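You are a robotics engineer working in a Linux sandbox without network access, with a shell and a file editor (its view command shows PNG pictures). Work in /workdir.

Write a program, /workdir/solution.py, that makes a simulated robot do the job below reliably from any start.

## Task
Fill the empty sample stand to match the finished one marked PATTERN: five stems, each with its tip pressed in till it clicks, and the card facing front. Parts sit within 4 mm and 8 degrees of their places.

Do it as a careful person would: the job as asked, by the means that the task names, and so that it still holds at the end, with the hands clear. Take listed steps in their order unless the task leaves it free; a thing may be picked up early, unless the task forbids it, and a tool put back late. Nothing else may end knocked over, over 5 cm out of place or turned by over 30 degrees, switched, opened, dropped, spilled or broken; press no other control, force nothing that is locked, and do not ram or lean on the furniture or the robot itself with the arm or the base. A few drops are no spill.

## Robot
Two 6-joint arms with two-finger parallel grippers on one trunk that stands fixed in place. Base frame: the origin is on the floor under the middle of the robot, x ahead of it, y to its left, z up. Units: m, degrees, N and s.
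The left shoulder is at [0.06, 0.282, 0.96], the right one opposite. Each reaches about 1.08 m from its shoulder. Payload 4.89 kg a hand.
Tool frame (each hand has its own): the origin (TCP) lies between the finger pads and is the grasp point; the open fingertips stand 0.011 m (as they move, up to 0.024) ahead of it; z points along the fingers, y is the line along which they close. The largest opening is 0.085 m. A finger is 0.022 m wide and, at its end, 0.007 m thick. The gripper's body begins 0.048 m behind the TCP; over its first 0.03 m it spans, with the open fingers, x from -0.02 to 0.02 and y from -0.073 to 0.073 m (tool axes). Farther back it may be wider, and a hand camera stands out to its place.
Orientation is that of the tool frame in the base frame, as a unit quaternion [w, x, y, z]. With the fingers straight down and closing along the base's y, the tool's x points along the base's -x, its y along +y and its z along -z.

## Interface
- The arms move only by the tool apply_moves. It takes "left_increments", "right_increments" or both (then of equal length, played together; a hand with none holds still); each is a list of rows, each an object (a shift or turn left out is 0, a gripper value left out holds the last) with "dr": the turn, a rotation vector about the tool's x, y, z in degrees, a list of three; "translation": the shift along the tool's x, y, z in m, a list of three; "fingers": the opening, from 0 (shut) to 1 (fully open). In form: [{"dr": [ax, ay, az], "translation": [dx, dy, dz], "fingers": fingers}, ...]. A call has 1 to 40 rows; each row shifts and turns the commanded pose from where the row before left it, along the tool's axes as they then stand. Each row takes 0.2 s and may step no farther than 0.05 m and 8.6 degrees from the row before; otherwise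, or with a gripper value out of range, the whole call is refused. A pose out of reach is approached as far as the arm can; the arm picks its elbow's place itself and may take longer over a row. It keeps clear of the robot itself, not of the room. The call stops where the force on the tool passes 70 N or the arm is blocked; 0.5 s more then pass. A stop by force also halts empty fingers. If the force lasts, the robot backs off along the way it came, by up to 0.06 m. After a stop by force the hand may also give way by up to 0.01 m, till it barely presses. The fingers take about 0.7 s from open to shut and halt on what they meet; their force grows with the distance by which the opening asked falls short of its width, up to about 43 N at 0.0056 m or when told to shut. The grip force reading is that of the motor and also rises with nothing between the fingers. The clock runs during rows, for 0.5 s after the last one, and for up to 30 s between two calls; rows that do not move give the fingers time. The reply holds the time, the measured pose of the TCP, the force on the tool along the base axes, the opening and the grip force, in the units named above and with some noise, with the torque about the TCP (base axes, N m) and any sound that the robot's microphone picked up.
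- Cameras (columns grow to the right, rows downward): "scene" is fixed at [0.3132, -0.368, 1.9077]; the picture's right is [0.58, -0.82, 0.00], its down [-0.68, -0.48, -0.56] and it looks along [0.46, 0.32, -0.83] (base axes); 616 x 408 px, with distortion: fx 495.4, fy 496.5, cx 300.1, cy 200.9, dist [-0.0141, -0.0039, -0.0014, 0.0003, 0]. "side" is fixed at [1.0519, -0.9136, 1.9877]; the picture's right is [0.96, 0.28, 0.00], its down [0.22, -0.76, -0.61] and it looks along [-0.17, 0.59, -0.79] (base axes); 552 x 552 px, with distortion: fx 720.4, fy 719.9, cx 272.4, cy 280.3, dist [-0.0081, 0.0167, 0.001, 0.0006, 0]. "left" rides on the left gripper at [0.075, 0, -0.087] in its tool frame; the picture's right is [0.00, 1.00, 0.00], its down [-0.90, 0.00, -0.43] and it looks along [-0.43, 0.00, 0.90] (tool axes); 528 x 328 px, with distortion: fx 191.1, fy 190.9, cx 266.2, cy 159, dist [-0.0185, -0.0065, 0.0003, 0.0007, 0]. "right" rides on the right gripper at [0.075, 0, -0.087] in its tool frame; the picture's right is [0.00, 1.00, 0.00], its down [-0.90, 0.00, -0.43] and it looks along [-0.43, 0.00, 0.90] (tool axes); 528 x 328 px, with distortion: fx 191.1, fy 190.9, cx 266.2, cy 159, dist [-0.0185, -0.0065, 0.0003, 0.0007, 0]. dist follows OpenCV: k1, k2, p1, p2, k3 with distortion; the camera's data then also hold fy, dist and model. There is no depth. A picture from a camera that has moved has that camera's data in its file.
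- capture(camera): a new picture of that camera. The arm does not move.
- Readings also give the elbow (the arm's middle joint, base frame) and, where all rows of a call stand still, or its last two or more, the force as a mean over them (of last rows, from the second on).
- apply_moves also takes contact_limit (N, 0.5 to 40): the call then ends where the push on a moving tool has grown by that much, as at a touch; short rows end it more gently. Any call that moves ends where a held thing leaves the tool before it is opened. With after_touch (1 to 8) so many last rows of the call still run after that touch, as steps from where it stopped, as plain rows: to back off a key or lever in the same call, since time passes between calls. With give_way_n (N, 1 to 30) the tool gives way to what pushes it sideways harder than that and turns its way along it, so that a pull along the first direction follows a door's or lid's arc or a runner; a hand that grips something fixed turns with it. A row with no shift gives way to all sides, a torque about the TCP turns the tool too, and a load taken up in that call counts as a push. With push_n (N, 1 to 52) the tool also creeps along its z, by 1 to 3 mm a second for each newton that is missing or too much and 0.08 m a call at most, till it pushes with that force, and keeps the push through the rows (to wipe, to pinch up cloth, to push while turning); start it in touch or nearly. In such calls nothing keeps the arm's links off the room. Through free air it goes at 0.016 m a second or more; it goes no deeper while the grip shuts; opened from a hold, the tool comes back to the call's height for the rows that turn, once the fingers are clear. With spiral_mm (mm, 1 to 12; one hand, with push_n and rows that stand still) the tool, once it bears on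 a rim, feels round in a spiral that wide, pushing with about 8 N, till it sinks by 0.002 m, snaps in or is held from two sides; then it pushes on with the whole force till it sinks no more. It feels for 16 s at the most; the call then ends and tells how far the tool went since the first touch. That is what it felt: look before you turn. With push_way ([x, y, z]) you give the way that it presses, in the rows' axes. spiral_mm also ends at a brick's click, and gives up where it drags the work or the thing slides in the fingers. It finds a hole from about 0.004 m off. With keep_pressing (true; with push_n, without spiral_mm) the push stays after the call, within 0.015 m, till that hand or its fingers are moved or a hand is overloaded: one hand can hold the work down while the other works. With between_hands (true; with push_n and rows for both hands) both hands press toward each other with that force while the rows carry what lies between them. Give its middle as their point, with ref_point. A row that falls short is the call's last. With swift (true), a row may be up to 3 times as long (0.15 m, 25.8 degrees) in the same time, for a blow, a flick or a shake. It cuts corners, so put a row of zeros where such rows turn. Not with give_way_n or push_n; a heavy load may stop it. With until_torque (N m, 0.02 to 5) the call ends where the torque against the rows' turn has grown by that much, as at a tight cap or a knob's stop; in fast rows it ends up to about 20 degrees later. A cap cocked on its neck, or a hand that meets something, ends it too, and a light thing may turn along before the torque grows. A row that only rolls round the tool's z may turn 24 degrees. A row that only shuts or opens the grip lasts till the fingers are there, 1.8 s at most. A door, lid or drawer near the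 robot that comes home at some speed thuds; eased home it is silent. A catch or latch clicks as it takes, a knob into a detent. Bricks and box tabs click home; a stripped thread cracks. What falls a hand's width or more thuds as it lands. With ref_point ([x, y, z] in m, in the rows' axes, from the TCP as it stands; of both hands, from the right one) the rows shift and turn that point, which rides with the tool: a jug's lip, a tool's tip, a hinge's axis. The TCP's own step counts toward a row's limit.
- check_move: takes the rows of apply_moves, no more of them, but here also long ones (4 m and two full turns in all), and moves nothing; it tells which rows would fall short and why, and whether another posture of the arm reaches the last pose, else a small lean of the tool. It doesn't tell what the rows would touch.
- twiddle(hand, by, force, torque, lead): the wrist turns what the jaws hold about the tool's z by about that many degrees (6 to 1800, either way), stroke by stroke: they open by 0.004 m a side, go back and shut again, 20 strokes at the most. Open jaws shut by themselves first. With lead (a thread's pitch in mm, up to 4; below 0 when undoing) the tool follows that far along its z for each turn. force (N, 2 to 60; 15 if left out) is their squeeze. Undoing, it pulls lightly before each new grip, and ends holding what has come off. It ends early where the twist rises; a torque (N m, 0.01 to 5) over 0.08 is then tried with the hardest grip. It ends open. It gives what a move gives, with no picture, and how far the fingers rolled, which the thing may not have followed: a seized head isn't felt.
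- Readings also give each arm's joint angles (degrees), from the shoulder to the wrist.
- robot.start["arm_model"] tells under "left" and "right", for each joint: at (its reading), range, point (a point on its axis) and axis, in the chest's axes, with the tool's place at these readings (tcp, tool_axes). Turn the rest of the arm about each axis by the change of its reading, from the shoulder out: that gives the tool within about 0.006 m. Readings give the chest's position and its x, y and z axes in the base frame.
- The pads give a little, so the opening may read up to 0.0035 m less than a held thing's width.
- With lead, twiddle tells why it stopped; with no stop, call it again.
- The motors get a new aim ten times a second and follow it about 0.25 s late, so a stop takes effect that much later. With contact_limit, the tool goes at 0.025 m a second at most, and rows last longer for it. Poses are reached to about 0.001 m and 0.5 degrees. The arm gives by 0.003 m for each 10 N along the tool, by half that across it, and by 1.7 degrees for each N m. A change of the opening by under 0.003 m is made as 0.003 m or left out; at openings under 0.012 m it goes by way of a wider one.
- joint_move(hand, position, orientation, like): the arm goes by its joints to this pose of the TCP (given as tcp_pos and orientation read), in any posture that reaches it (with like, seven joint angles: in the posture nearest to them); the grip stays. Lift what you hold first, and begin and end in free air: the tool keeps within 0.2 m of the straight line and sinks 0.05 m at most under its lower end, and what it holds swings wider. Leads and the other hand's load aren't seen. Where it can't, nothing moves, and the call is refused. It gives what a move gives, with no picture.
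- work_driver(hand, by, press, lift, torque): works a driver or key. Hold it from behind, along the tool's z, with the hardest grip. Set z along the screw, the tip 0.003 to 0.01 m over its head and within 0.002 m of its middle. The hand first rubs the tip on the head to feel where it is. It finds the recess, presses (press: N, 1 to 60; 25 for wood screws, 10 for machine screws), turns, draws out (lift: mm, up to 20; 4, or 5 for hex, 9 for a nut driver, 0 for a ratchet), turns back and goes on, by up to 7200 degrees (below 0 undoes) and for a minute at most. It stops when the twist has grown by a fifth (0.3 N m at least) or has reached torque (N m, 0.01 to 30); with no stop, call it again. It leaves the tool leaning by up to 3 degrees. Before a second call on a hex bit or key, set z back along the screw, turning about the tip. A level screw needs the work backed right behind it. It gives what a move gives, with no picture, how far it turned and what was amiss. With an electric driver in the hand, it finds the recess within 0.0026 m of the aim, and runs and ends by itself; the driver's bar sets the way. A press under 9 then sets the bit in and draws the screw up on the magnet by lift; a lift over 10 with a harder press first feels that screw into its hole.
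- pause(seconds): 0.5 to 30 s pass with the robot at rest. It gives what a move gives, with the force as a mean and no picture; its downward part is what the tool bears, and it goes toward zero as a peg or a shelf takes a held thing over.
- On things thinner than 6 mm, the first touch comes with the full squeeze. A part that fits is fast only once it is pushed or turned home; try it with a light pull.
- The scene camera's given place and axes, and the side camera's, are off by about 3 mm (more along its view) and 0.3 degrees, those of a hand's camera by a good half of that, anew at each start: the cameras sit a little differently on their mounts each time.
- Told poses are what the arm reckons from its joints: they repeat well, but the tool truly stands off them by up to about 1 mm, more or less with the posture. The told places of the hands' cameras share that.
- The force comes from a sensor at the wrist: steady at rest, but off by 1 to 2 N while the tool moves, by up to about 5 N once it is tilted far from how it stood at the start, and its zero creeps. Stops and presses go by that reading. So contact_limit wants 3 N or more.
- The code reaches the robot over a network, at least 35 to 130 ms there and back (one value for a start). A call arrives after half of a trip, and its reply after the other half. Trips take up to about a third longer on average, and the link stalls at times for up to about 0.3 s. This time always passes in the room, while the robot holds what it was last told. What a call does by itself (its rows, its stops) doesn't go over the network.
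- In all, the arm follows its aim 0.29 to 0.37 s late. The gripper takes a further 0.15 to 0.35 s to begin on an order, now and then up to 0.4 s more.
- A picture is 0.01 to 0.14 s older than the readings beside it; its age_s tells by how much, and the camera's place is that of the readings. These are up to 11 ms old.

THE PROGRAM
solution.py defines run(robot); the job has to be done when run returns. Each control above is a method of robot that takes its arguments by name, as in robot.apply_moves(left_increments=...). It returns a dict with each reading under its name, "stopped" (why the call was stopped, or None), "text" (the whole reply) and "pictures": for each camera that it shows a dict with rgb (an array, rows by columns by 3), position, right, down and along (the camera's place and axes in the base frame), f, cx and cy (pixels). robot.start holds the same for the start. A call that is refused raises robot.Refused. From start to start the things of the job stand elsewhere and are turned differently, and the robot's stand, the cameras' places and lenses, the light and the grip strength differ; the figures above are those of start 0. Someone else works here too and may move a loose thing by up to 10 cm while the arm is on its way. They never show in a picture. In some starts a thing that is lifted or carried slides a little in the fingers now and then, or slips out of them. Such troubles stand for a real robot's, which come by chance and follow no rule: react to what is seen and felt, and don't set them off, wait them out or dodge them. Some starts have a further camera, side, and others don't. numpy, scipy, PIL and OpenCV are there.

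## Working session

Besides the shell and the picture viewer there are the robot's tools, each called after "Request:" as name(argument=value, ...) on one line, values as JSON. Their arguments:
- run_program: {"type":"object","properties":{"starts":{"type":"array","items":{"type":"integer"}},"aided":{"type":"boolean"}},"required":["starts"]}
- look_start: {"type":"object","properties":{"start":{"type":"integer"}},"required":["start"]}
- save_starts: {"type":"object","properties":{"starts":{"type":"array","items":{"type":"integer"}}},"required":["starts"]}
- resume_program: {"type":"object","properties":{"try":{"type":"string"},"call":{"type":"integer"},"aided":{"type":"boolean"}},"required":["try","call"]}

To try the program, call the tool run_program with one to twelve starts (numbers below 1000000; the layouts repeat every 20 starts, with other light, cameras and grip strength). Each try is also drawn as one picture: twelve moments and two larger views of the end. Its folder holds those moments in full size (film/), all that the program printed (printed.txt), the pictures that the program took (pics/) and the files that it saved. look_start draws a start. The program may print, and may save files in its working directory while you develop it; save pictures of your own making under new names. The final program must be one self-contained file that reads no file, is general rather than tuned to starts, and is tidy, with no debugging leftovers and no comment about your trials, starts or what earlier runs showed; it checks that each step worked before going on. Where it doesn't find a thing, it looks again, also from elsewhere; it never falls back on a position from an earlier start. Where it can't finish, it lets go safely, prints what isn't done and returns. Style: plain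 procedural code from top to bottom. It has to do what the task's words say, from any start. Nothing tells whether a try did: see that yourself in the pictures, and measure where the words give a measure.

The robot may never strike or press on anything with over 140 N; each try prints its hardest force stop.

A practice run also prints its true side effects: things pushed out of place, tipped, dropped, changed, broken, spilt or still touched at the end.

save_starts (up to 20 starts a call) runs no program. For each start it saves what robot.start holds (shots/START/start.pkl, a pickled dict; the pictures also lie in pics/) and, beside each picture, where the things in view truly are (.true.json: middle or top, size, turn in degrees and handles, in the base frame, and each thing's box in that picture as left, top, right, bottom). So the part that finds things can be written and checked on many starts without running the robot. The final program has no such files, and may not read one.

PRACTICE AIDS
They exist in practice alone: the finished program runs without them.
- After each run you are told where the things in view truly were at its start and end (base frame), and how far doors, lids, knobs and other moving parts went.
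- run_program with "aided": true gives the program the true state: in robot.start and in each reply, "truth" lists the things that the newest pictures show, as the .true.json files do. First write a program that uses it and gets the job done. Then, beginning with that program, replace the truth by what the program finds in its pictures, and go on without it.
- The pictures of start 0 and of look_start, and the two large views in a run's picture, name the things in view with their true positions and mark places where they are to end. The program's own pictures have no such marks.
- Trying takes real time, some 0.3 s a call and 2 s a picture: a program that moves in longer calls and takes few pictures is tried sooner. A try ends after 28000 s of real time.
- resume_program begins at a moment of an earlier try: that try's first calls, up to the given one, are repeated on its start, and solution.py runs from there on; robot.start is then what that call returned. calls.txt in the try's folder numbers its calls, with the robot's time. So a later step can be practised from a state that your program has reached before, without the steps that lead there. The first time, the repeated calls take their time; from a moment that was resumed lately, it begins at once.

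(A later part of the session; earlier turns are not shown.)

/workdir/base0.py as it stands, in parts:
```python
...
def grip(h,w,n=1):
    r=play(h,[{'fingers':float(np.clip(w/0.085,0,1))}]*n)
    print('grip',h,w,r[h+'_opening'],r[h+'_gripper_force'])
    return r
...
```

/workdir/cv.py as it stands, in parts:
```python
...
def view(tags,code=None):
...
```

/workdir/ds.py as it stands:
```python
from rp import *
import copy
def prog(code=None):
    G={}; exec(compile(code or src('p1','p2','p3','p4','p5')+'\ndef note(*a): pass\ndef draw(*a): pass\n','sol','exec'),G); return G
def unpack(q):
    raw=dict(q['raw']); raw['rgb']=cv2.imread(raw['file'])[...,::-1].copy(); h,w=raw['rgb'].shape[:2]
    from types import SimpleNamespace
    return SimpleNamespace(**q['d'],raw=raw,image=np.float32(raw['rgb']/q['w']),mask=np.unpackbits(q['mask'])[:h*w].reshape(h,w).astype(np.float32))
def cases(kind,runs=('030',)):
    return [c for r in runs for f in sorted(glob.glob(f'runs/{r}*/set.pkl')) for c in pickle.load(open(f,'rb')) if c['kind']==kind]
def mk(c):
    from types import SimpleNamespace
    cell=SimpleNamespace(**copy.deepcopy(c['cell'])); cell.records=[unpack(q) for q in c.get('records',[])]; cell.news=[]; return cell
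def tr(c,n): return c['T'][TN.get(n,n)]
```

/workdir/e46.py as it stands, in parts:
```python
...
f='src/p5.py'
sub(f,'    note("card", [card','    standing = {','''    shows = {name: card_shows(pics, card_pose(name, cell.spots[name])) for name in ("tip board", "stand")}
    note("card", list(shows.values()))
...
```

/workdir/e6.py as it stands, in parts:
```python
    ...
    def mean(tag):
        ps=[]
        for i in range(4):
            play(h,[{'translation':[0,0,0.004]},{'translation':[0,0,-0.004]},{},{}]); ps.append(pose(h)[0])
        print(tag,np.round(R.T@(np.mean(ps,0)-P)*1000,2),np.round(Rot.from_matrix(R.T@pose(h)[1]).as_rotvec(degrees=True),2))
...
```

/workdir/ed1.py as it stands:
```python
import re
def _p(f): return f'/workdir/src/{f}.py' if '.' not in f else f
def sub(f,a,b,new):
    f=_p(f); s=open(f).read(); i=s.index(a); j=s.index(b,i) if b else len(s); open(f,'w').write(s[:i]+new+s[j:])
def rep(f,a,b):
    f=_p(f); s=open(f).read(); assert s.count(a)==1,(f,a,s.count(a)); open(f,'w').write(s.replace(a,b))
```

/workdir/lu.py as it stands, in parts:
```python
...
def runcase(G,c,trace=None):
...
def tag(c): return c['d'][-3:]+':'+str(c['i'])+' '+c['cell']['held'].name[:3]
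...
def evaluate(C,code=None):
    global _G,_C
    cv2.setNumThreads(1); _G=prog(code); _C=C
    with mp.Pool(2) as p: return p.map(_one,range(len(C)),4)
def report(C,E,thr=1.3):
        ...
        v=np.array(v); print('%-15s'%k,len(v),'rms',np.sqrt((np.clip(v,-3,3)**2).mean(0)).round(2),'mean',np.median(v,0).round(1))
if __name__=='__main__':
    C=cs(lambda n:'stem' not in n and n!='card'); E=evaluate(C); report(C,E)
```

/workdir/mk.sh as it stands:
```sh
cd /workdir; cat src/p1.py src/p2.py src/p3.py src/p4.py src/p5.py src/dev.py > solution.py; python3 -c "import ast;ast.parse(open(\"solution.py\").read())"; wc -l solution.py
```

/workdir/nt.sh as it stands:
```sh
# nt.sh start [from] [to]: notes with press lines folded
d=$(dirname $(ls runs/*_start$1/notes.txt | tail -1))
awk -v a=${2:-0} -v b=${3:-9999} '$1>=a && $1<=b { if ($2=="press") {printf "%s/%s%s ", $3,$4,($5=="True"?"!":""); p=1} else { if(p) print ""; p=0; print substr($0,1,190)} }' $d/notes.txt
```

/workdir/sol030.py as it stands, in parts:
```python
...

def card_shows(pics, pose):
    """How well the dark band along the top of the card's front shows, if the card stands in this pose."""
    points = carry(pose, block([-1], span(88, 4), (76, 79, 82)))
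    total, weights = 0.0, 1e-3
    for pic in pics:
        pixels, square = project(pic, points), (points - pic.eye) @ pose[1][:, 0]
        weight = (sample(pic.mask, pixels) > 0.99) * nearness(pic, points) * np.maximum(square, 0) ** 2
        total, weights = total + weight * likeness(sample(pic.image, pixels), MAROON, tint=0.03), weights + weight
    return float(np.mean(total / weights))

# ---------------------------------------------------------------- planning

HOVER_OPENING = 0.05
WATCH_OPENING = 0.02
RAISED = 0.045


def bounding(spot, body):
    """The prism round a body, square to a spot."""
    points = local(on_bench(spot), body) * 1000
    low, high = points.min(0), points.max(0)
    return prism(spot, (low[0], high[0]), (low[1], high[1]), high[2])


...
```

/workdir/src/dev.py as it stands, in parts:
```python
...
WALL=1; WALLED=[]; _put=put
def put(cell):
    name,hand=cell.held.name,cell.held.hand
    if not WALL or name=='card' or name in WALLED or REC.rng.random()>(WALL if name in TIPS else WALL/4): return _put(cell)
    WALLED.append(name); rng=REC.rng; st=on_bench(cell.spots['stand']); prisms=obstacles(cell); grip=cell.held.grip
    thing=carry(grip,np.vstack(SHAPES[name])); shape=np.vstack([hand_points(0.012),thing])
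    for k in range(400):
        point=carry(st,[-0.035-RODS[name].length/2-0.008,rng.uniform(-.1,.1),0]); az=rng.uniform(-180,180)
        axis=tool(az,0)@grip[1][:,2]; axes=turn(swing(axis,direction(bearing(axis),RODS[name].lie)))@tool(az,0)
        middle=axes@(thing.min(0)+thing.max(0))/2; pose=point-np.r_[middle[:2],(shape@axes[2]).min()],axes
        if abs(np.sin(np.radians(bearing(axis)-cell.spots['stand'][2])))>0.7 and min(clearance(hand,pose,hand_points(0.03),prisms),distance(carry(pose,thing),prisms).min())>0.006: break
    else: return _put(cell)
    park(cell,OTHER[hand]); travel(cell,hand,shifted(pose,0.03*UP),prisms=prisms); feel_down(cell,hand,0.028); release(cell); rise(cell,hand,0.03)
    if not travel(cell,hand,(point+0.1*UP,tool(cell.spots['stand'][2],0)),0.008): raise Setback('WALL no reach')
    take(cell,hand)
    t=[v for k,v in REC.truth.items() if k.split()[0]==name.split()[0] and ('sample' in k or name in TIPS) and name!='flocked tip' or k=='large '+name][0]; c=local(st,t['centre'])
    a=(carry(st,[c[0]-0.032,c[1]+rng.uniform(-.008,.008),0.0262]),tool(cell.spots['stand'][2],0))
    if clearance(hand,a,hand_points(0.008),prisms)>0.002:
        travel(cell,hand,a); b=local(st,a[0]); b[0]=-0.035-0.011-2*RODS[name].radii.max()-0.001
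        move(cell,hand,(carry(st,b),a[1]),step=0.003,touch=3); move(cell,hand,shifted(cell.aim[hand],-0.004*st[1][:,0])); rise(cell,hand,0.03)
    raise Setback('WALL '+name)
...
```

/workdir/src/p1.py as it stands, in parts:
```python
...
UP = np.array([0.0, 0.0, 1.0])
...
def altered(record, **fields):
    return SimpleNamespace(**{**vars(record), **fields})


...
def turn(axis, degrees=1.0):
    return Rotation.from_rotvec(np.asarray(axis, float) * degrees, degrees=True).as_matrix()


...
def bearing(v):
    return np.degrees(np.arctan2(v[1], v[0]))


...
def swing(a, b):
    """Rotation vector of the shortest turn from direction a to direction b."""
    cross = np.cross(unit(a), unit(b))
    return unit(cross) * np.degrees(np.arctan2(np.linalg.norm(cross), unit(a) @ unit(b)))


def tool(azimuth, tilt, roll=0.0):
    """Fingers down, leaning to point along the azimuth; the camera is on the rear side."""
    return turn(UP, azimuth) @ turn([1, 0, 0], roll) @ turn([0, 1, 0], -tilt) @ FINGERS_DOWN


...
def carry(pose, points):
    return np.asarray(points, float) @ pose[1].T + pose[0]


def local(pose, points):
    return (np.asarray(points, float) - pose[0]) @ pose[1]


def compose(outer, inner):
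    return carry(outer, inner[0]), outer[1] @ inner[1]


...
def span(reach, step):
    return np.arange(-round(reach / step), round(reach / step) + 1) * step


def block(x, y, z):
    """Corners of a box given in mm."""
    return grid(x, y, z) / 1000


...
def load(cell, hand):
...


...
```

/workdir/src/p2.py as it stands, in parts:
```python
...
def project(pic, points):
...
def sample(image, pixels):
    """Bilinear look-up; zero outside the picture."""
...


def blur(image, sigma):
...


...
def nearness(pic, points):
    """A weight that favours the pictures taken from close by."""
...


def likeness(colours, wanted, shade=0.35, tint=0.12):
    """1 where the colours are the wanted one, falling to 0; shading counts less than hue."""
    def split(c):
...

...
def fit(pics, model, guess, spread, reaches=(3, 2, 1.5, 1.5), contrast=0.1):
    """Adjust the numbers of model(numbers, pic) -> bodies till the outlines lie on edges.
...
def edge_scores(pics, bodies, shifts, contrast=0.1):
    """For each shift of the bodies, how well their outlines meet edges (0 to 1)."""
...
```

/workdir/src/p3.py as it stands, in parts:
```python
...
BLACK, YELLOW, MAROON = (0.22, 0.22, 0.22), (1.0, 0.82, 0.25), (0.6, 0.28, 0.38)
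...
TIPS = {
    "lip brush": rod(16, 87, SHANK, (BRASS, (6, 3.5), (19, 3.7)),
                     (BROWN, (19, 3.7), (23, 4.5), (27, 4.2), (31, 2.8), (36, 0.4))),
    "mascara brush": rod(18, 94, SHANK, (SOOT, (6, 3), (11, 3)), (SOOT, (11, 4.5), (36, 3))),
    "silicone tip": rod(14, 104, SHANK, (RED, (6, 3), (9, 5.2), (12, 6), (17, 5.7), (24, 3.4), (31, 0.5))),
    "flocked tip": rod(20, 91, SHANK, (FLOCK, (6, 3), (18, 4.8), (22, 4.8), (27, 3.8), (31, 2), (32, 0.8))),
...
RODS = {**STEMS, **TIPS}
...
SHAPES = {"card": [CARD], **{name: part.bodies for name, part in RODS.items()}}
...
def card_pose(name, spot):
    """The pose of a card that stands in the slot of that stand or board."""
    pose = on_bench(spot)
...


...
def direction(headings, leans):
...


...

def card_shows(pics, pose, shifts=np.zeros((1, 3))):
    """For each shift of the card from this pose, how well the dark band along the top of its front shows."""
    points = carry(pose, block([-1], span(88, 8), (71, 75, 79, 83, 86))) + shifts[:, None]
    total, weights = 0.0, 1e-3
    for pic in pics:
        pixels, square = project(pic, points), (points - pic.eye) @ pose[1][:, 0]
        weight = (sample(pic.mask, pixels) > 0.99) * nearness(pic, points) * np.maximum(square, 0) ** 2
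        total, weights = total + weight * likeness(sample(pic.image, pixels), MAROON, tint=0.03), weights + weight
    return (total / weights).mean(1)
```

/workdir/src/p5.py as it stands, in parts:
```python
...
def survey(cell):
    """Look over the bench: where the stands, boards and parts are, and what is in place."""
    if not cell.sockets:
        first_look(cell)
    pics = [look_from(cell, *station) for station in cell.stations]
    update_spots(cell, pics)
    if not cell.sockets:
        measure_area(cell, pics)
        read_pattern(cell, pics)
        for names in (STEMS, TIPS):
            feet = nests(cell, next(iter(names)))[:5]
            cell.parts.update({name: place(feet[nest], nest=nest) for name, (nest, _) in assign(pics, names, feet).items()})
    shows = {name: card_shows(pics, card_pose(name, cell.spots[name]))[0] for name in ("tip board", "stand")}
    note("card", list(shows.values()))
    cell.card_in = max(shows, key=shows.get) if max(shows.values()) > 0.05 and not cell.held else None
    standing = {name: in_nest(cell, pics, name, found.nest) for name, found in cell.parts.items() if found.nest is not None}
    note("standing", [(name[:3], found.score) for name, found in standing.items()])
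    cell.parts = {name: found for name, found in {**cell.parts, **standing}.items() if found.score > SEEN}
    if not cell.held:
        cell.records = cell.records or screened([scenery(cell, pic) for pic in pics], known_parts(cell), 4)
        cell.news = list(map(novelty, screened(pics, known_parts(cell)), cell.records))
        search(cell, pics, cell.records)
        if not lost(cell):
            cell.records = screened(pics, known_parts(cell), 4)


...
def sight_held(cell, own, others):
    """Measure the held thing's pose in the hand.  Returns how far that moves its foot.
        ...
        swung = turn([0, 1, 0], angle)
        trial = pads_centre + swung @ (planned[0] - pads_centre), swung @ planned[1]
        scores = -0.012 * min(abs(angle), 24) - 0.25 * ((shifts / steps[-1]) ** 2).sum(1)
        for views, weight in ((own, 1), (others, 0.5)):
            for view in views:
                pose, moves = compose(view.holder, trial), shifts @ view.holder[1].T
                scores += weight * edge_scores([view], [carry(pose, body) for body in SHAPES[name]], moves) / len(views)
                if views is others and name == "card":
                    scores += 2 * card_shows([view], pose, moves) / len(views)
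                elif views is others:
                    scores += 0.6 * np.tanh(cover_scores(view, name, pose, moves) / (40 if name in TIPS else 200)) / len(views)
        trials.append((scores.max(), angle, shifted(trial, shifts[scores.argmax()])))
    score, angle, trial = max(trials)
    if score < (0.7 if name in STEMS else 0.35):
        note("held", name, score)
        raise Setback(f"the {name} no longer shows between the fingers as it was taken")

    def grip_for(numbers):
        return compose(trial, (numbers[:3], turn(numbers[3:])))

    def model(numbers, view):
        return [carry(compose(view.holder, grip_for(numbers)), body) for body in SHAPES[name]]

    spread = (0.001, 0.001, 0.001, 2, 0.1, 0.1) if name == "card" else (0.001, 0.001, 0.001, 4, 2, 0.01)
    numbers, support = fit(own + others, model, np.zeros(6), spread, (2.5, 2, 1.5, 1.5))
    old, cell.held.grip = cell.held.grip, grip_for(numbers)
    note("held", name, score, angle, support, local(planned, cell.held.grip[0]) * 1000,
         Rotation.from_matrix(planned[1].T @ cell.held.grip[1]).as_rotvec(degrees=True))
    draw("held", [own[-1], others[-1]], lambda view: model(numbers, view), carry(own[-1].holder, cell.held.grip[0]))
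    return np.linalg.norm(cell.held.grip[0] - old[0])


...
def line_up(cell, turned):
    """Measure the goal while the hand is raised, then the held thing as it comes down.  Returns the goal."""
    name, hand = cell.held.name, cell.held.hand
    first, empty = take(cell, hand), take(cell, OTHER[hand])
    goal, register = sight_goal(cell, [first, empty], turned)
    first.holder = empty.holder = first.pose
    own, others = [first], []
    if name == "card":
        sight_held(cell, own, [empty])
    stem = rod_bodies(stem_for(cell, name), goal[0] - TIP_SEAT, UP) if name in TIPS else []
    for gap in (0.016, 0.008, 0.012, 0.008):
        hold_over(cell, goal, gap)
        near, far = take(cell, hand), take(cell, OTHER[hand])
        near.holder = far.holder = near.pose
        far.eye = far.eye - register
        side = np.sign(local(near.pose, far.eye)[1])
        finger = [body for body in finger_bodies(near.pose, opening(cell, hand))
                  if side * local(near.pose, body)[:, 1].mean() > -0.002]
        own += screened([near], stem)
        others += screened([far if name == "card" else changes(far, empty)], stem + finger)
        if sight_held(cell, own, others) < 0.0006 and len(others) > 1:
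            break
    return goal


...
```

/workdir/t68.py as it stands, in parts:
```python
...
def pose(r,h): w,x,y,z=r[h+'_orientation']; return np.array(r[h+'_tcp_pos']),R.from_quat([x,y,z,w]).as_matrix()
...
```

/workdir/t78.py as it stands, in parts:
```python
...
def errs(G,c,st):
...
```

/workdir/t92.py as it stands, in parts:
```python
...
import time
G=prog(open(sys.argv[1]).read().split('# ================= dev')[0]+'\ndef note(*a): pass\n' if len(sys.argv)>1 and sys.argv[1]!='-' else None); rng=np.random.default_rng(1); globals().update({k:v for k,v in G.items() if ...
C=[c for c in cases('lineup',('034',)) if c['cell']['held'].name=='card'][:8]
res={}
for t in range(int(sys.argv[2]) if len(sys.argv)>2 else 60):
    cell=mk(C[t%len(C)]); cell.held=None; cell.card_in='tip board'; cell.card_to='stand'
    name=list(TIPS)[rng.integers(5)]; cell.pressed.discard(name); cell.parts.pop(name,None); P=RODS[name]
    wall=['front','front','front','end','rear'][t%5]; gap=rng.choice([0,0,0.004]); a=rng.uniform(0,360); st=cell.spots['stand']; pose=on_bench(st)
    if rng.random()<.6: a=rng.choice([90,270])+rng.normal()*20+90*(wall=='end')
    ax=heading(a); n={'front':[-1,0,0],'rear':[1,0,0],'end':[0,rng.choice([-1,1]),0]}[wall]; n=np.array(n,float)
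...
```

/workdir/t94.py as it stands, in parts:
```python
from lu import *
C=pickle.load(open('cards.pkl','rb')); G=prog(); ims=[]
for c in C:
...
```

View /workdir/v/a.png

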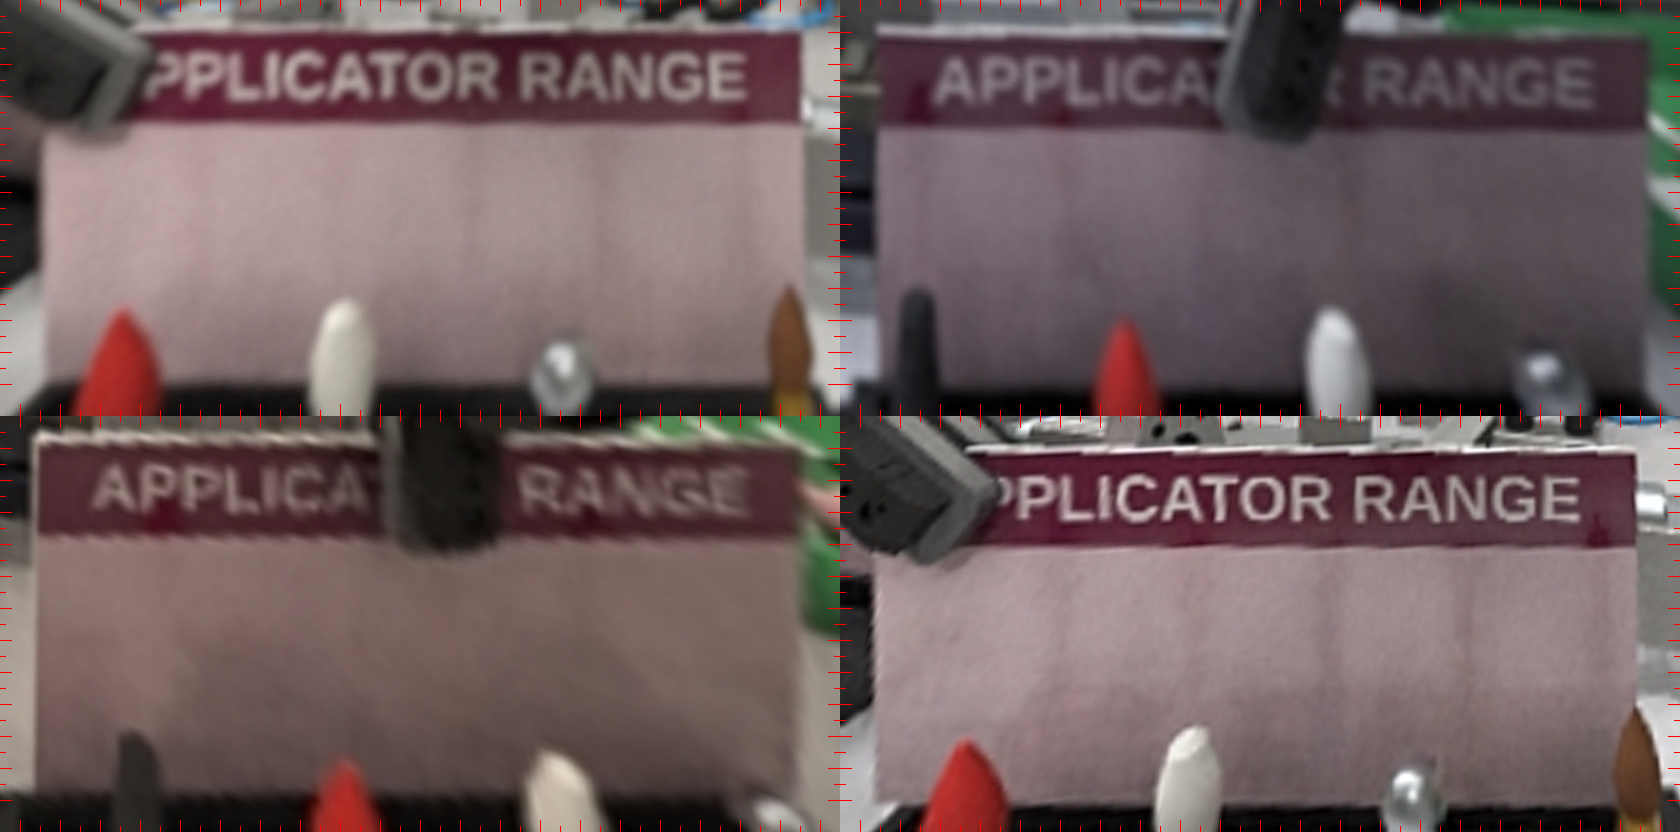

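```bash
cd /workdir; export OMP_NUM_THREADS=1 OPENBLAS_NUM_THREADS=1; cat > t95.py <<'E'
from lu import *
C=[c for c in pickle.load(open('cards.pkl','rb')) if tag(c)[:3]!='268']; base=src('p1','p2','p3','p4','p5')+'''
def note(*a): pass
def draw(*a): pass
def hues(pic,k=1.5,l=0.0):
    level=pic.image.mean(-1,keepdims=True)
    return altered(pic,image=k*(pic.image-level)/(level+0.15)+l*level,plain=pic)
BAND=block((-1,-0.9),(-95,95),(65,88))
'''
def ed(code,*pairs):
    for a,b in pairs: assert code.count(a)==1,a; code=code.replace(a,b)
    return code
def chroma(k,l): return ed(base,('sight_held(cell, own, [empty])','sight_held(cell, own, [hues(empty,%s,%s)])'%(k,l)),('[far if name == "card"','[hues(far,%s,%s) if name == "card"'%(k,l)),('card_shows([view], pose','card_shows([view.plain], pose'))
def band(code): return ed(code,('''        return [carry(compose(view.holder, grip_for(numbers)), body) for body in SHAPES[name]]''','''        return [carry(compose(view.holder, grip_for(numbers)), body) for body in getattr(view,'shape',SHAPES[name])]'''),
  ('fit(own + others, model','fit(own + others+[altered(v,shape=[BAND]) for v in others], model'),
  ('''                    scores += 2 * card_shows(''','''                    scores += 0.5*edge_scores([view], [carry(pose, BAND)], moves) / len(views)+2 * card_shows('''))
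V={'chroma':chroma(1.5,0),'chroma+l':chroma(1.5,0.3),'band':band(base),'chroma band':band(chroma(1.5,0)),'chroma l band':band(chroma(1.5,0.3))}
if __name__=='__main__':
  for k,code in V.items():
    print('==',k); report(C,evaluate(C,code),1.9)
E
time python3 t95.py | cut -c1-130
```

```text
< truncated: earlier output is in /tmp/bash_jobs.1000/28aca1e91dd2/stdout >
.7 -0.5] reg [ 1.1 -1.2 -0.5] 6 
211:430 car left err [-0.3 -3.8] held [-0.6 -4.5 -0.7] goal [-0.2 -0.7] plan [-0.5 -0.4  1.2] reg [0.7 0.6 0. ] 6 
249:481 car right err [-0.   1.6] held [ 0.4  0.8 -2.1] goal [ 0.4 -0.8] plan [ 1.   0.  -0.1] reg [ 1.   0.3 -2.4] 6 
251:371 car left err [-1.2 -1.7] held [-2.1 -0.8 -0.9] goal [-1.   0.8] plan [-1.3  2.5 -0.8] reg [1.  0.  0.5] 6 
252:376 car right err [-0.2 -1.2] held [ 0.7 -1.3 -2.7] goal [ 0.9 -0.1] plan [ 1.2 -1.3 -0.3] reg [ 0.2 -0.7 -0.6] 6 
257:416 car right err [3.9 1.1] held [ 0.7  0.1 -2.8] goal [-3.2 -0.9] plan [ 1.1  0.6 -0.2] reg [ 1.7  0.6 -0.4] 6 
258:433 car right err [-0.1  0.4] held [ 0.4 -0.1 -2.1] goal [ 0.4 -0.5] plan [ 1.  -1.8  0.7] reg [-1.   1.5 -1. ] 6 
259:349 car right err [-1.1  0.8] held [-1.   0.6 -2.6] goal [ 0.1 -0.2] plan [-0.2 -0.4 -0.8] reg [ 1.7 -1.1 -0.5] 6 
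260:501 car right err [-0.8  2.2] held [-0.4  0.9  0.4] goal [ 0.4 -1.3] plan [ 0.6 -1.7  0.2] reg [ 0.5 -1.4 -2.9] 6 
260:528 car right err [-0.9  2.6] held [-0.4  1.   0.4] goal [ 0.6 -1.6] plan [ 0.7 -1.3 -0. ] reg [ 0.3 -1.2 -3. ] 6 
262:358 car right err [-0.5 -0.6] held [-1.9 -0.  -2.1] goal [-1.5  0.6] plan [-0.9  0.4 -0.2] reg [ 0.3 -1.2 -1.6] 6 
263:399 car right err [0.1 2. ] held [-0.4  1.4 -1.7] goal [-0.5 -0.6] plan [-0.3 -0.1 -0.5] reg [ 0.7 -0.2 -1.4] 8 
264:359 car right err [-2.2  1.1] held [-2.   1.4  0.8] goal [0.2 0.3] plan [-0.6  2.1  0.4] reg [-0.2 -0.2 -0.8] 8 
267:618 car right err [ 0.1 -0.9] held [ 0.2 -0.4 -2.2] goal [0.1 0.5] plan [ 0.6  0.7 -0.3] reg [ 0.2  0.6 -0.9] 6 
271:397 car left err [ 1.  -2.9] held [-0.2 -2.3 -1.2] goal [-1.1  0.6] plan [-0.7  3.3 -0.7] reg [ 1.7 -0.5  1.2] 8 
271:427 car left err [ 1.  -3.9] held [ 0.1 -2.8 -1.5] goal [-0.8  1.1] plan [-0.3  2.9 -1.1] reg [ 1.6 -1.   1.1] 6 
271:476 car left err [0.5 2.2] held [-0.4  3.1 -1. ] goal [-1.   0.9] plan [-0.9  7.8  8.8] reg [ 1.7 -0.9  1.3] 6 
271:503 car left err [1.8 2.2] held [ 0.6  3.4 -1.1] goal [-1.2  1.2] plan [0.2 7.3 9.4] reg [ 1.9 -1.1  1.8] 6 
card            45 rms [0.9  1.28 1.35 0.86 1.78 1.07 0.88 0.95] mean [-0.2 -0.1 -1.1 -0.   0.4 -0.  -0.2  0. ]
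== chroma+l
249:481 car right err [-0.   2.4] held [ 0.4  1.6 -1.7] goal [ 0.4 -0.8] plan [ 1.   0.  -0.1] reg [ 1.   0.3 -2.4] 6 
251:371 car left err [-0.5  2.9] held [-1.5  3.7 -0.6] goal [-1.   0.8] plan [-1.3  2.5 -0.8] reg [1.  0.  0.5] 6 
252:376 car right err [-0.2 -0.8] held [ 0.8 -0.9 -2.3] goal [ 0.9 -0.1] plan [ 1.2 -1.3 -0.3] reg [ 0.2 -0.7 -0.6] 6 
257:416 car right err [4.  1.3] held [ 0.8  0.4 -2.8] goal [-3.2 -0.9] plan [ 1.1  0.6 -0.2] reg [ 1.7  0.6 -0.4] 6 
259:349 car right err [-1.1  1.2] held [-1.   1.  -2.3] goal [ 0.1 -0.2] plan [-0.2 -0.4 -0.8] reg [ 1.7 -1.1 -0.5] 6 
260:501 car right err [-0.8  2.3] held [-0.4  1.   1.4] goal [ 0.4 -1.3] plan [ 0.6 -1.7  0.2] reg [ 0.5 -1.4 -2.9] 6 
260:528 car right err [-1.   2.7] held [-0.4  1.1  1.4] goal [ 0.6 -1.6] plan [ 0.7 -1.3 -0. ] reg [ 0.3 -1.2 -3. ] 6 
261:396 car right err [-0.3  2.9] held [0.3 3.5 0.6] goal [0.6 0.6] plan [0.4 3.6 0.3] reg [-1.  -0.4 -1.1] 6 
271:397 car left err [ 0.7 -2.2] held [-0.4 -1.5 -1.2] goal [-1.1  0.6] plan [-0.4  3.9 -1.1] reg [ 1.7 -0.5  1.2] 6 
271:427 car left err [ 0.7 -4.3] held [-0.1 -3.2 -1.3] goal [-0.8  1.1] plan [-0.3  2.9 -1.1] reg [ 1.6 -1.   1.1] 6 
card            45 rms [0.79 1.21 1.17 0.8  1.75 1.07 0.88 0.95] mean [-0.2  0.2 -0.8 -0.   0.4 -0.  -0.2  0. ]
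== band
213:411 car right err [-0.9  1.8] held [ 0.3  2.1 -0.1] goal [1.2 0.2] plan [0.5 1.7 0.5] reg [-1.3 -0.5 -2.1] 10 
249:481 car right err [0.  2.4] held [ 0.4  1.6 -1. ] goal [ 0.4 -0.8] plan [ 1.   0.  -0.1] reg [ 1.   0.3 -2.4] 6 
257:416 car right err [4.  1.5] held [ 0.8  0.6 -2.5] goal [-3.2 -0.9] plan [ 1.1  0.6 -0.2] reg [ 1.7  0.6 -0.4] 6 
260:501 car right err [-0.8  2. ] held [-0.4  0.7  1.2] goal [ 0.4 -1.3] plan [ 0.6 -1.7  0.2] reg [ 0.5 -1.4 -2.9] 6 
260:528 car right err [-0.9  2.5] held [-0.3  0.9  1.1] goal [ 0.6 -1.6] plan [ 0.7 -
Still running in the background as job /tmp/bash_jobs.1000/28aca1e91dd2 (pid 11976).
```

```bash
cd /workdir; export OMP_NUM_THREADS=1 OPENBLAS_NUM_THREADS=1; sleep 200; tail -n 22 /tmp/bash_jobs.1000/28aca1e91dd2/stdout | cut -c1-130; cat > t96.py <<'E'
from t95 import *
code=ed(V[sys.argv[1]] if sys.argv[1] in V else base,('''    old, cell.held.grip = cell.held.grip, grip_for(numbers)''','''    old, cell.held.grip = cell.held.grip, grip_for(numbers)
    print('coarse',local(planned,trial[0])*1000,'fit',local(planned,grip_for(numbers)[0])*1000,'others',local(planned,grip_for(fit(others, model, np.zeros(6), spread, (2.5, 2, 1.5, 1.5))[0])[0])*1000)'''))
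G=prog(code)
for c in C:
    if tag(c).split()[0] in sys.argv[2:]:
        st=runcase(G,c); e=errs(G,c,st); print(tag(c),'true',-e['plan'])
E
python3 t96.py base 271:427 211:430 260:528 249:481
```

```text
== chroma band
252:376 car right err [-0.2 -1.2] held [ 0.7 -1.3 -2.6] goal [ 0.9 -0.1] plan [ 1.2 -1.3 -0.3] reg [ 0.2 -0.7 -0.6] 6 
257:416 car right err [3.9 1. ] held [ 0.8  0.  -2.7] goal [-3.2 -0.9] plan [ 1.1  0.6 -0.2] reg [ 1.7  0.6 -0.4] 6 
259:349 car right err [-1.1  0.7] held [-1.1  0.5 -2.4] goal [ 0.1 -0.2] plan [-0.2 -0.4 -0.8] reg [ 1.7 -1.1 -0.5] 6 
260:501 car right err [-0.8  1.9] held [-0.4  0.5  1.1] goal [ 0.4 -1.3] plan [ 0.6 -1.7  0.2] reg [ 0.5 -1.4 -2.9] 6 
260:528 car right err [-0.9  2.1] held [-0.4  0.6  1.1] goal [ 0.6 -1.6] plan [ 0.7 -1.3 -0. ] reg [ 0.3 -1.2 -3. ] 6 
264:359 car right err [-2.1  0.9] held [-1.9  1.2  1.5] goal [0.2 0.3] plan [-0.6  2.1  0.4] reg [-0.2 -0.2 -0.8] 8 
271:397 car left err [ 1.  -2.9] held [-0.1 -2.3 -1.2] goal [-1.1  0.6] plan [-0.7  3.3 -0.7] reg [ 1.7 -0.5  1.2] 8 
271:427 car left err [ 1.  -3.9] held [ 0.1 -2.8 -1.5] goal [-0.8  1.1] plan [-0.3  2.9 -1.1] reg [ 1.6 -1.   1.1] 6 
271:476 car left err [0.5 2.2] held [-0.4  3.2 -1. ] goal [-1.   0.9] plan [-0.9  7.8  8.8] reg [ 1.7 -0.9  1.3] 6 
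card            45 rms [0.91 1.11 1.18 0.85 1.78 1.07 0.88 0.95] mean [-0.2 -0.3 -0.8 -0.   0.4 -0.  -0.2  0. ]
== chroma l band
249:481 car right err [-0.   2.2] held [ 0.4  1.5 -1.2] goal [ 0.4 -0.8] plan [ 1.   0.  -0.1] reg [ 1.   0.3 -2.4] 6 
251:371 car left err [-0.5  2.8] held [-1.4  3.7 -0.7] goal [-1.   0.8] plan [-1.3  2.5 -0.8] reg [1.  0.  0.5] 6 
252:376 car right err [-0.2 -1.1] held [ 0.8 -1.2 -2.2] goal [ 0.9 -0.1] plan [ 1.2 -1.3 -0.3] reg [ 0.2 -0.7 -0.6] 6 
257:416 car right err [3.9 1.1] held [ 0.7  0.2 -2.7] goal [-3.2 -0.9] plan [ 1.1  0.6 -0.2] reg [ 1.7  0.6 -0.4] 6 
259:349 car right err [-1.1  1. ] held [-1.   0.8 -2.2] goal [ 0.1 -0.2] plan [-0.2 -0.4 -0.8] reg [ 1.7 -1.1 -0.5] 6 
260:501 car right err [-0.8  2.1] held [-0.4  0.8  1.3] goal [ 0.4 -1.3] plan [ 0.6 -1.7  0.2] reg [ 0.5 -1.4 -2.9] 6 
260:528 car right err [-0.9  2.4] held [-0.4  0.8  1.2] goal [ 0.6 -1.6] plan [ 0.7 -1.3 -0. ] reg [ 0.3 -1.2 -3. ] 6 
271:397 car left err [ 0.4 -2.9] held [-0.7 -2.3 -1. ] goal [-1.1  0.6] plan [-0.7  3.3 -0.7] reg [ 1.7 -0.5  1.2] 8 
271:427 car left err [ 0.6 -4.3] held [-0.2 -3.2 -1.3] goal [-0.8  1.1] plan [-0.3  2.9 -1.1] reg [ 1.6 -1.   1.1] 6 
card            45 rms [0.76 1.16 1.03 0.84 1.76 1.06 0.88 0.95] mean [-0.2  0.1 -0.6 -0.   0.4 -0.  -0.2  0. ]
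coarse [-0.    -2.557 -5.171] fit [ 0.359 -1.287 -5.82 ] others [-1.274 -2.699 -5.642]
coarse [-0.    -1.386 -0.8  ] fit [ 0.441 -0.36  -1.013] others [ 1.303 -0.101 -1.406]
coarse [-0.    -4.957 -1.014] fit [ 0.495 -4.868 -1.064] others [ 1.494 -2.978 -1.658]
211:430 car true [ 0.532  0.405 -1.192]
coarse [ 0.   1.6 -3.2] fit [-0.269  1.95  -2.742] others [ 0.605  1.587 -3.138]
coarse [ 0.   1.6 -1.6] fit [-0.755  0.872 -0.628] others [-0.53   0.738 -0.666]
coarse [ 0.   1.6 -3.2] fit [-0.969  0.17  -1.168] others [-1.034  0.887 -0.725]
coarse [ 0.   1.6 -3.2] fit [-1.058  0.051 -1.34 ] others [-0.894  0.655 -0.609]
249:481 car true [-0.796  0.605 -0.647]
coarse [ 0.   1.6 -3.2] fit [-0.51   0.56  -1.762] others [-0.867  0.684 -1.451]
coarse [0.  1.6 0. ] fit [-1.332  2.074  1.656] others [-0.648  1.704  1.169]
coarse [0.  3.2 0. ] fit [-1.602  2.225  1.699] others [-1.155  2.24   1.567]
260:528 car true [-0.71   1.319  0.009]
coarse [-0.    -3.283  1.423] fit [ 0.661 -3.306  1.846] others [ 1.043 -3.25   1.632]
coarse [-0.    -5.734 -0.634] fit [ 0.119 -5.767  0.077] others [-2.684 -5.203  0.876]
coarse [-0.    -5.734 -0.634] fit [ 0.175 -5.949  0.091] others [ 0.516 -5.932 -0.253]
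271:427 car true [ 0.272 -2.865  1.083]
```

```bash
cd /workdir; export OMP_NUM_THREADS=1 OPENBLAS_NUM_THREADS=1; cat > t97.py <<'E'
from t95 import *
EXTRA='''
def band_edges(view, pose, shifts):
    """For each shift of the card, how much redder its face is just inside its borders than just outside."""
    image = blur(view.image, 0.6)
    red = np.float32((image[..., 0] - image[..., 1]) / (image.mean(-1) + 0.15))
    total = 0.0
    for points, out in ((block([-1], [95], span(40, 4) + 46), [0, 1, 0]), (block([-1], [-95], span(40, 4) + 46), [0, -1, 0]),
                        (block([-1], span(90, 9), [88]), UP), (block([-1], span(90, 9), [65]), -UP)):
        inner, outer = (project(view, carry(pose, points + side * np.array(out)) + shifts[:, None]) for side in (-0.0015, 0.0015))
        total += (sample(view.mask, inner) * sample(view.mask, outer) * np.tanh((sample(red, inner) - sample(red, outer)) / 0.15)).mean(1)
    return total / 4
'''
A='scores += 2 * card_shows([view], pose, moves) / len(views)'
R=('(2.5, 2, 1.5, 1.5))\n    old','(4, 3, 2, 1.5, 1.5) if name == "card" else (2.5, 2, 1.5, 1.5))\n    old')
W={'edges':ed(base,(A,'scores += (card_shows([view], pose, moves)+2*band_edges(view, pose, moves)) / len(views)'))+EXTRA,
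   'edges only':ed(base,(A,'scores += (2*band_edges(view, pose, moves)) / len(views)'))+EXTRA,
   'reach':ed(base,R)}
if __name__=='__main__':
  for k in W:
    print('==',k,flush=True); report(C,evaluate(C,W[k]),1.9)
E
time python3 t97.py | cut -c1-100
```

```text
== edges
257:416 car right err [4.  1.5] held [ 0.8  0.5 -2.3] goal [-3.2 -0.9] plan [ 1.1  0.6 -0.2] reg [ 1
260:501 car right err [-0.8  2.2] held [-0.4  0.9  1.6] goal [ 0.4 -1.3] plan [ 0.6 -1.7  0.2] reg [
260:528 car right err [-0.9  2.7] held [-0.3  1.1  1.7] goal [ 0.6 -1.6] plan [ 0.7 -1.3 -0. ] reg [
card            45 rms [0.76 0.84 0.93 0.82 1.76 1.07 0.88 0.95] mean [-0.3  0.2 -0.3 -0.   0.4  0. 
== edges only
257:416 car right err [4.  1.5] held [ 0.8  0.5 -2.3] goal [-3.2 -0.9] plan [ 1.1  0.6 -0.2] reg [ 1
260:501 car right err [-0.8  2.2] held [-0.4  0.9  1.6] goal [ 0.4 -1.3] plan [ 0.6 -1.7  0.2] reg [
260:528 car right err [-0.9  2.7] held [-0.3  1.1  1.7] goal [ 0.6 -1.6] plan [ 0.7 -1.3 -0. ] reg [
card            45 rms [0.76 0.84 0.92 0.82 1.76 1.07 0.88 0.95] mean [-0.3  0.2 -0.3 -0.   0.4  0. 
== reach
257:416 car right err [4.  1.5] held [ 0.8  0.5 -2.3] goal [-3.2 -0.9] plan [ 1.1  0.6 -0.2] reg [ 1
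260:501 car right err [-0.8  2.6] held [-0.3  1.3  1.7] goal [ 0.4 -1.3] plan [ 0.6 -1.7  0.2] reg [
260:528 car right err [-0.9  2.9] held [-0.3  1.3  1.7] goal [ 0.6 -1.6] plan [ 0.7 -1.3 -0. ] reg [
264:359 car right err [-2.1  1.6] held [-1.9  1.9  1.9] goal [0.2 0.3] plan [-0.6  2.1  0.4] reg [-0
269:382 car right err [0.4 0.9] held [-0.5 -0.1 -6.1] goal [-0.9 -1.1] plan [-0.4 -1.1 -0.4] reg [ 0
269:409 car right err [0.  0.4] held [-0.9 -0.6 -6.1] goal [-0.9 -1. ] plan [-0.8 -1.  -0.5] reg [ 0
card            45 rms [0.83 0.88 1.17 0.84 1.78 1.07 0.88 0.95] mean [-0.2  0.1 -0.3 -0.   0.4  0. 
real	5m3.191s
user	9m26.463s
sys	0m3.713s
```

```bash
cd /workdir; export OMP_NUM_THREADS=1 OPENBLAS_NUM_THREADS=1; cat > e.py <<'E'
from ed1 import *
sub('p3','def card_shows(',None,'''def card_shows(pics, pose):
    """How well the dark band along the top of the card's front shows at this pose."""
    points = carry(pose, block([-1], span(88, 8), (71, 75, 79, 83, 86)))
    total, weights = 0.0, 1e-3
    for pic in pics:
        pixels, square = project(pic, points), (points - pic.eye) @ pose[1][:, 0]
        weight = (sample(pic.mask, pixels) > 0.99) * nearness(pic, points) * np.maximum(square, 0) ** 2
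        total, weights = total + weight * likeness(sample(pic.image, pixels), MAROON, tint=0.03), weights + weight
    return (total / weights).mean()


def card_borders(view, pose, shifts):
    """For each shift of the card, how much redder its ends and its band are than what lies just beyond them."""
    image, total = blur(view.image, 0.6), 0.0
    red = (image[..., 0] - image[..., 1]) / (image.mean(-1) + 0.15)
    for side, band_edge in ((1, 88), (-1, 65)):
        for points, outward in ((block([-1], [side * 95], span(40, 4) + 46), block([0], [side * 1.5], [0])),
                                (block([-1], span(90, 9), [band_edge]), block([0], [0], [side * 1.5]))):
            inner, outer = (project(view, carry(pose, points + way * outward) + shifts[:, None]) for way in (-1, 1))
            step = np.tanh((sample(red, inner) - sample(red, outer)) / 0.15)
            total += (sample(view.mask, inner) * sample(view.mask, outer) * step).mean(1) / 4
    return total
''')
rep('p5','scores += 2 * card_shows([view], pose, moves) / len(views)','scores += 2 * card_borders(view, pose, moves) / len(views)')
rep('p5','card_pose(name, cell.spots[name]))[0] for name','card_pose(name, cell.spots[name])) for name')
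E
python3 e.py; sh mk.sh; python3 - <<'E'
from lu import *
C=pickle.load(open('cards.pkl','rb')); G=prog()
for c in C:
    if tag(c)[:3] in('268','269','211','248'):
        st=runcase(G,c); e=errs(G,c,st); print(tag(c),(e['held'][:2]-e['goal']).round(1),e['held'][2].round(1),[round(float(n[2]),2) for n in st['notes'] if n[0]=='held'],e['fail'])
E
```

```text
2191 solution.py
211:430 car [-0.1 -0.1] 0.1 [2.19, 2.4, 2.4] None
248:379 car [-1.6  0. ] 0.3 [2.29, 2.01, 2.02] None
268:396 car [-0.4  0.5] -2.4 [1.15, 0.9, 0.53] None
268:701 car [ 0.4 -0.5] 1.0 [1.3, 1.89, 1.89] None
269:382 car [0.5 0.6] -0.6 [2.71, 2.47, 2.47] None
269:409 car [0.1 0.2] -0.8 [2.67, 2.46, 2.48] None
```

Request:
run_program(starts=[272,273,288], aided=true)

```text
start 272: the program ran to its end; ended at 1177 s after 562 calls; force stops 0; side effects: none; picture: runs/040_start272/film.png
truly, at the start (base frame, m): empty sample stand middle [0.768, -0.098, 0.765], turned -97.0 degrees; header card middle [0.801, -0.341, 0.808], turned -83.0 degrees; pink sample stem middle [0.64, 0.172, 0.784], turned -113.0 degrees; white sample stem middle [0.695, 0.299, 0.784], turned -113.0 degrees; blue sample stem middle [0.622, 0.13, 0.784], turned -113.0 degrees; gold sample stem middle [0.677, 0.257, 0.784], turned -113.0 degrees; green sample stem middle [0.659, 0.214, 0.784], turned -113.0 degrees; mascara brush middle [0.704, 0.073, 0.754], turned 113.0 degrees; silicone tip middle [0.737, -0.434, 0.773], turned -83.0 degrees; large flocked tip middle [0.732, -0.392, 0.774], turned -83.0 degrees; steel ball tip middle [0.727, -0.35, 0.771], turned -83.0 degrees; lip brush middle [0.671, -0.101, 0.754], turned -127.0 degrees; tip board middle [0.761, -0.346, 0.765], turned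 -83.0 degrees; stem board middle [0.659, 0.214, 0.756], turned -113.0 degrees; finished wand middle [0.947, -0.347, 0.763], turned 96.0 degrees; finished wand middle [0.947, -0.314, 0.763], turned 92.0 degrees
truly, at the end (base frame, m): empty sample stand middle [0.771, -0.094, 0.765], turned -99.0 degrees; header card middle [0.793, -0.097, 0.813], turned -99.0 degrees; pink sample stem middle [0.77, -0.009, 0.785], turned -167.0 degrees; white sample stem middle [0.764, -0.05, 0.785], turned -35.0 degrees; blue sample stem middle [0.757, -0.091, 0.785], turned -136.0 degrees; gold sample stem middle [0.75, -0.133, 0.785], turned -139.0 degrees; green sample stem middle [0.744, -0.175, 0.785], turned -71.0 degrees; mascara brush middle [0.77, -0.009, 0.824], turned 152.0 degrees; silicone tip middle [0.764, -0.05, 0.821], turned -67.0 degrees; large flocked tip middle [0.757, -0.091, 0.822], turned -46.0 degrees; steel ball tip middle [0.75, -0.133, 0.819], turned -46.0 degrees; lip brush middle [0.744, -0.175, 0.824], turned -166.0 degrees; flocked tip middle [0.644, 0.578, 0.757], turned -6.0 degrees; flocked tip middle [0.654, 0.557, 0.757], turned -71.0 degrees; flocked tip middle [0.664, 0.579, 0.757], turned -67.0 degrees; flocked tip middle [0.681, 0.573, 0.757], turned -70.0 degrees
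truly, parts that move: right press trigger slides from 0 (shut) to 3 (open) mm: -0 at the start, -0 to -0 on the way, -0 at the end; staking pin slides from 0 (shut) to 6 (open) mm: -0 at the start, -0 to -0 on the way, -0 at the end
Setback: WALL white stem
Setback: WALL green stem
The stand matches the pattern.

start 273: the program ran to its end; ended at 692 s after 365 calls; force stops 0; side effects: none; picture: runs/040_start273/film.png
truly, at the start (base frame, m): empty sample stand middle [0.803, -0.083, 0.765], turned -79.0 degrees; header card middle [0.806, -0.38, 0.808], turned -90.0 degrees; pink sample stem middle [0.667, 0.096, 0.784], turned -93.0 degrees; white sample stem middle [0.675, 0.234, 0.784], turned -93.0 degrees; blue sample stem middle [0.665, 0.05, 0.784], turned -93.0 degrees; gold sample stem middle [0.672, 0.188, 0.784], turned -93.0 degrees; green sample stem middle [0.67, 0.142, 0.784], turned -93.0 degrees; mascara brush middle [0.609, -0.273, 0.754], turned 154.0 degrees; silicone tip middle [0.646, -0.533, 0.756], turned -129.0 degrees; large flocked tip middle [0.731, -0.422, 0.774], turned -90.0 degrees; steel ball tip middle [0.731, -0.38, 0.771], turned -90.0 degrees; lip brush middle [0.698, -0.523, 0.754], turned -40.0 degrees; tip board middle [0.766, -0.38, 0.765], turned -90.0 degrees; stem board middle [0.67, 0.142, 0.756], turned -93.0 degrees; finished wand middle [0.947, -0.331, 0.763], turned 88.0 degrees; finished wand middle [0.947, -0.364, 0.763], turned 92.0 degrees
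truly, at the end (base frame, m): empty sample stand middle [0.803, -0.083, 0.765], turned -79.0 degrees; header card middle [0.824, -0.078, 0.813], turned -79.0 degrees; pink sample stem middle [0.773, -0.003, 0.785], turned -127.0 degrees; white sample stem middle [0.781, -0.044, 0.785], turned -97.0 degrees; blue sample stem middle [0.789, -0.085, 0.785], turned -118.0 degrees; gold sample stem middle [0.797, -0.126, 0.785], turned -97.0 degrees; green sample stem middle [0.805, -0.168, 0.785], turned -97.0 degrees; mascara brush middle [0.773, -0.003, 0.824], turned -147.0 degrees; silicone tip middle [0.781, -0.044, 0.821], turned -139.0 degrees; large flocked tip middle [0.789, -0.085, 0.822], turned -34.0 degrees; steel ball tip middle [0.797, -0.126, 0.819], turned -34.0 degrees; lip brush middle [0.805, -0.168, 0.824], turned -143.0 degrees; tip tray middle [0.695, 0.519, 0.757], turned 0.0 degrees; mobile phone middle [0.7, 0.6, 0.754], turned -87.0 degrees; flocked tip middle [0.734, 0.517, 0.757], turned -81.0 degrees; flocked tip middle [0.737, 0.508, 0.757], turned -75.0 degrees
truly, parts that move: right press trigger slides from 0 (shut) to 3 (open) mm: -0 at the start, -0 to -0 on the way, -0 at the end; staking pin slides from 0 (shut) to 6 (open) mm: -0 at the start, -0 to -0 on the way, -0 at the end
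The stand matches the pattern.

start 288: the program ran to its end; ended at 1158 s after 547 calls; force stops 0; side effects: none; picture: runs/040_start288/film.png
truly, at the start (base frame, m): empty sample stand middle [0.855, 0.007, 0.765], turned -84.0 degrees; header card middle [0.854, -0.232, 0.808], turned -89.0 degrees; pink sample stem middle [0.717, 0.243, 0.784], turned -91.0 degrees; white sample stem middle [0.718, 0.382, 0.784], turned -91.0 degrees; blue sample stem middle [0.716, 0.197, 0.784], turned -91.0 degrees; gold sample stem middle [0.717, 0.335, 0.784], turned -91.0 degrees; green sample stem middle [0.717, 0.289, 0.784], turned -91.0 degrees; mascara brush middle [0.743, -0.296, 0.754], turned -157.0 degrees; silicone tip middle [0.781, -0.317, 0.773], turned -89.0 degrees; large flocked tip middle [0.78, -0.275, 0.774], turned -89.0 degrees; steel ball tip middle [0.779, -0.233, 0.771], turned -89.0 degrees; stem board middle [0.717, 0.289, 0.756], turned -91.0 degrees; pattern stand middle [0.838, 0.284, 0.803], turned -99.0 degrees; applicator wand middle [0.959, 0.486, 0.763], turned 179.0 degrees; right press trigger middle [0.948, 0.123, 0.785], slid to -0.0 (shut 0.0, open 0.003); flocked tip middle [0.704, 0.657, 0.757], turned -71.0 degrees
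truly, at the end (base frame, m): empty sample stand middle [0.857, 0.006, 0.765], turned -84.0 degrees; header card middle [0.883, 0.008, 0.813], turned -84.0 degrees; pink sample stem middle [0.835, 0.088, 0.785], turned -129.0 degrees; white sample stem middle [0.839, 0.046, 0.785], turned -99.0 degrees; blue sample stem middle [0.844, 0.004, 0.785], turned -99.0 degrees; gold sample stem middle [0.848, -0.037, 0.785], turned -99.0 degrees; green sample stem middle [0.852, -0.079, 0.785], turned -88.0 degrees; mascara brush middle [0.835, 0.088, 0.824], turned -64.0 degrees; silicone tip middle [0.839, 0.046, 0.821], turned -36.0 degrees; large flocked tip middle [0.844, 0.004, 0.822], turned -37.0 degrees; steel ball tip middle [0.848, -0.037, 0.819], turned -37.0 degrees; lip brush middle [0.853, -0.079, 0.824], turned -169.0 degrees; tip tray middle [0.745, 0.669, 0.757], turned 0.0 degrees; stem board middle [0.717, 0.289, 0.756], turned -91.0 degrees
truly, parts that move: right press trigger slides from 0 (shut) to 3 (open) mm: -0 at the start, -0 to -0 on the way, -0 at the end; staking pin slides from 0 (shut) to 6 (open) mm: -0 at the start, -0 to -0 on the way, -0 at the end
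Setback: WALL green stem
Setback: the green stem is no longer where it was
The stand matches the pattern.
```

```bash
cd /workdir; export OMP_NUM_THREADS=1 OPENBLAS_NUM_THREADS=1; cat > e.py <<'E'
from ed1 import *
rep('dev','''-RODS[name].length/2-0.008,rng.uniform(-.1,.1),0]); az=rng.uniform(-180,180)''','''-RODS[name].length/2-0.008-k/8000,rng.uniform(-.1,.1),0]); az=rng.uniform(-180,180)''')
rep('dev','''axes=turn(swing(axis,direction(bearing(axis),RODS[name].lie)))@tool(az,0)''','''axes=turn(swing(axis,direction(bearing(axis),RODS[name].lie)))@tool(az,0)
        if name in TIPS: axes=tool(cell.spots['stand'][2],rng.uniform(0,50),rng.choice([-1,1])*rng.uniform(25,45)) if k%2 else tool(az,0); axis=axes@grip[1][:,2]''')
rep('dev','''if abs(np.sin(np.radians(bearing(axis)-cell.spots['stand'][2])))>0.7 and''','''if abs(np.sin(np.radians(bearing(axis)-cell.spots['stand'][2])))>0.5 and axis[2]<0.9 and''')
rep('dev','WALL if name in TIPS else WALL/4','WALL if name in TIPS else 0')
E
python3 e.py; sh mk.sh; python3 ok.py 040; for s in 272 288; do sh nt.sh $s | grep -A14 "WALL" | grep -v "found\|spot\|standing\|goal\|held\|peck\|lift\|card" | cut -c1-150; done
```

```text
2192 solution.py
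040_start272 ok  563 worst 0.8 tilt 1   ['88 SETBACK WALL white stem', '227 SETBACK WALL green stem'] pecks 17 rocks 0
040_start273 ok  366 worst 1.0 tilt 1   [] pecks 11 rocks 0
040_start288 BAD 548 worst 4.1 tilt 5 [('header card', array([ 4., -0.,  0.]), 5)]  ['161 SETBACK WALL green stem', 'green stem is no longer wher'] pecks 11 rocks 0
88 SETBACK WALL white stem
106 suspects [[1.2 0.720 -0.028] [1.0 0.690 0.302] [0.917 0.644 0.170] [0.838 0.638 0.172] [0.783 0.699 0.262] [0.718 0.693 0.299]]
112 fits 3 [[whi 1.4]] white stem [0.733 -0.008 0.759] [0.378 0.925 -0.035] None
115 sight white stem 0.880 [-3.6 0.933 -0.000]
118 pick white stem right False -2.8
--
227 SETBACK WALL green stem
245 suspects [[1.2 0.728 -0.008] [1.2 0.743 0.034] [0.444 0.674 0.260] [0.440 0.624 0.130] [0.421 0.660 0.214] [0.377 0.815 0.002]]
251 fits 3 [[gre 1.5]] green stem [0.739 0.014 0.759] [0.234 0.972 -0.035] None
253 sight green stem 1.8 [0.421 0.366 0.000]
256 pick green stem right False 0.237
257 width 6.5
161 SETBACK WALL green stem
179 suspects [[1.2 0.804 0.036] [1.1 0.810 -0.007] [0.620 0.718 0.195] [0.586 0.720 0.242] [0.562 0.721 0.381] [0.552 0.720 0.290]]
186 fits 3 [[gre 1.5]] green stem [0.810 0.014 0.759] [0.031 -0.999 -0.035] None
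188 sight green stem 1.5 [2.5 1.1 -0.000]
191 pick green stem left False -2.6
193 width 54.3
```

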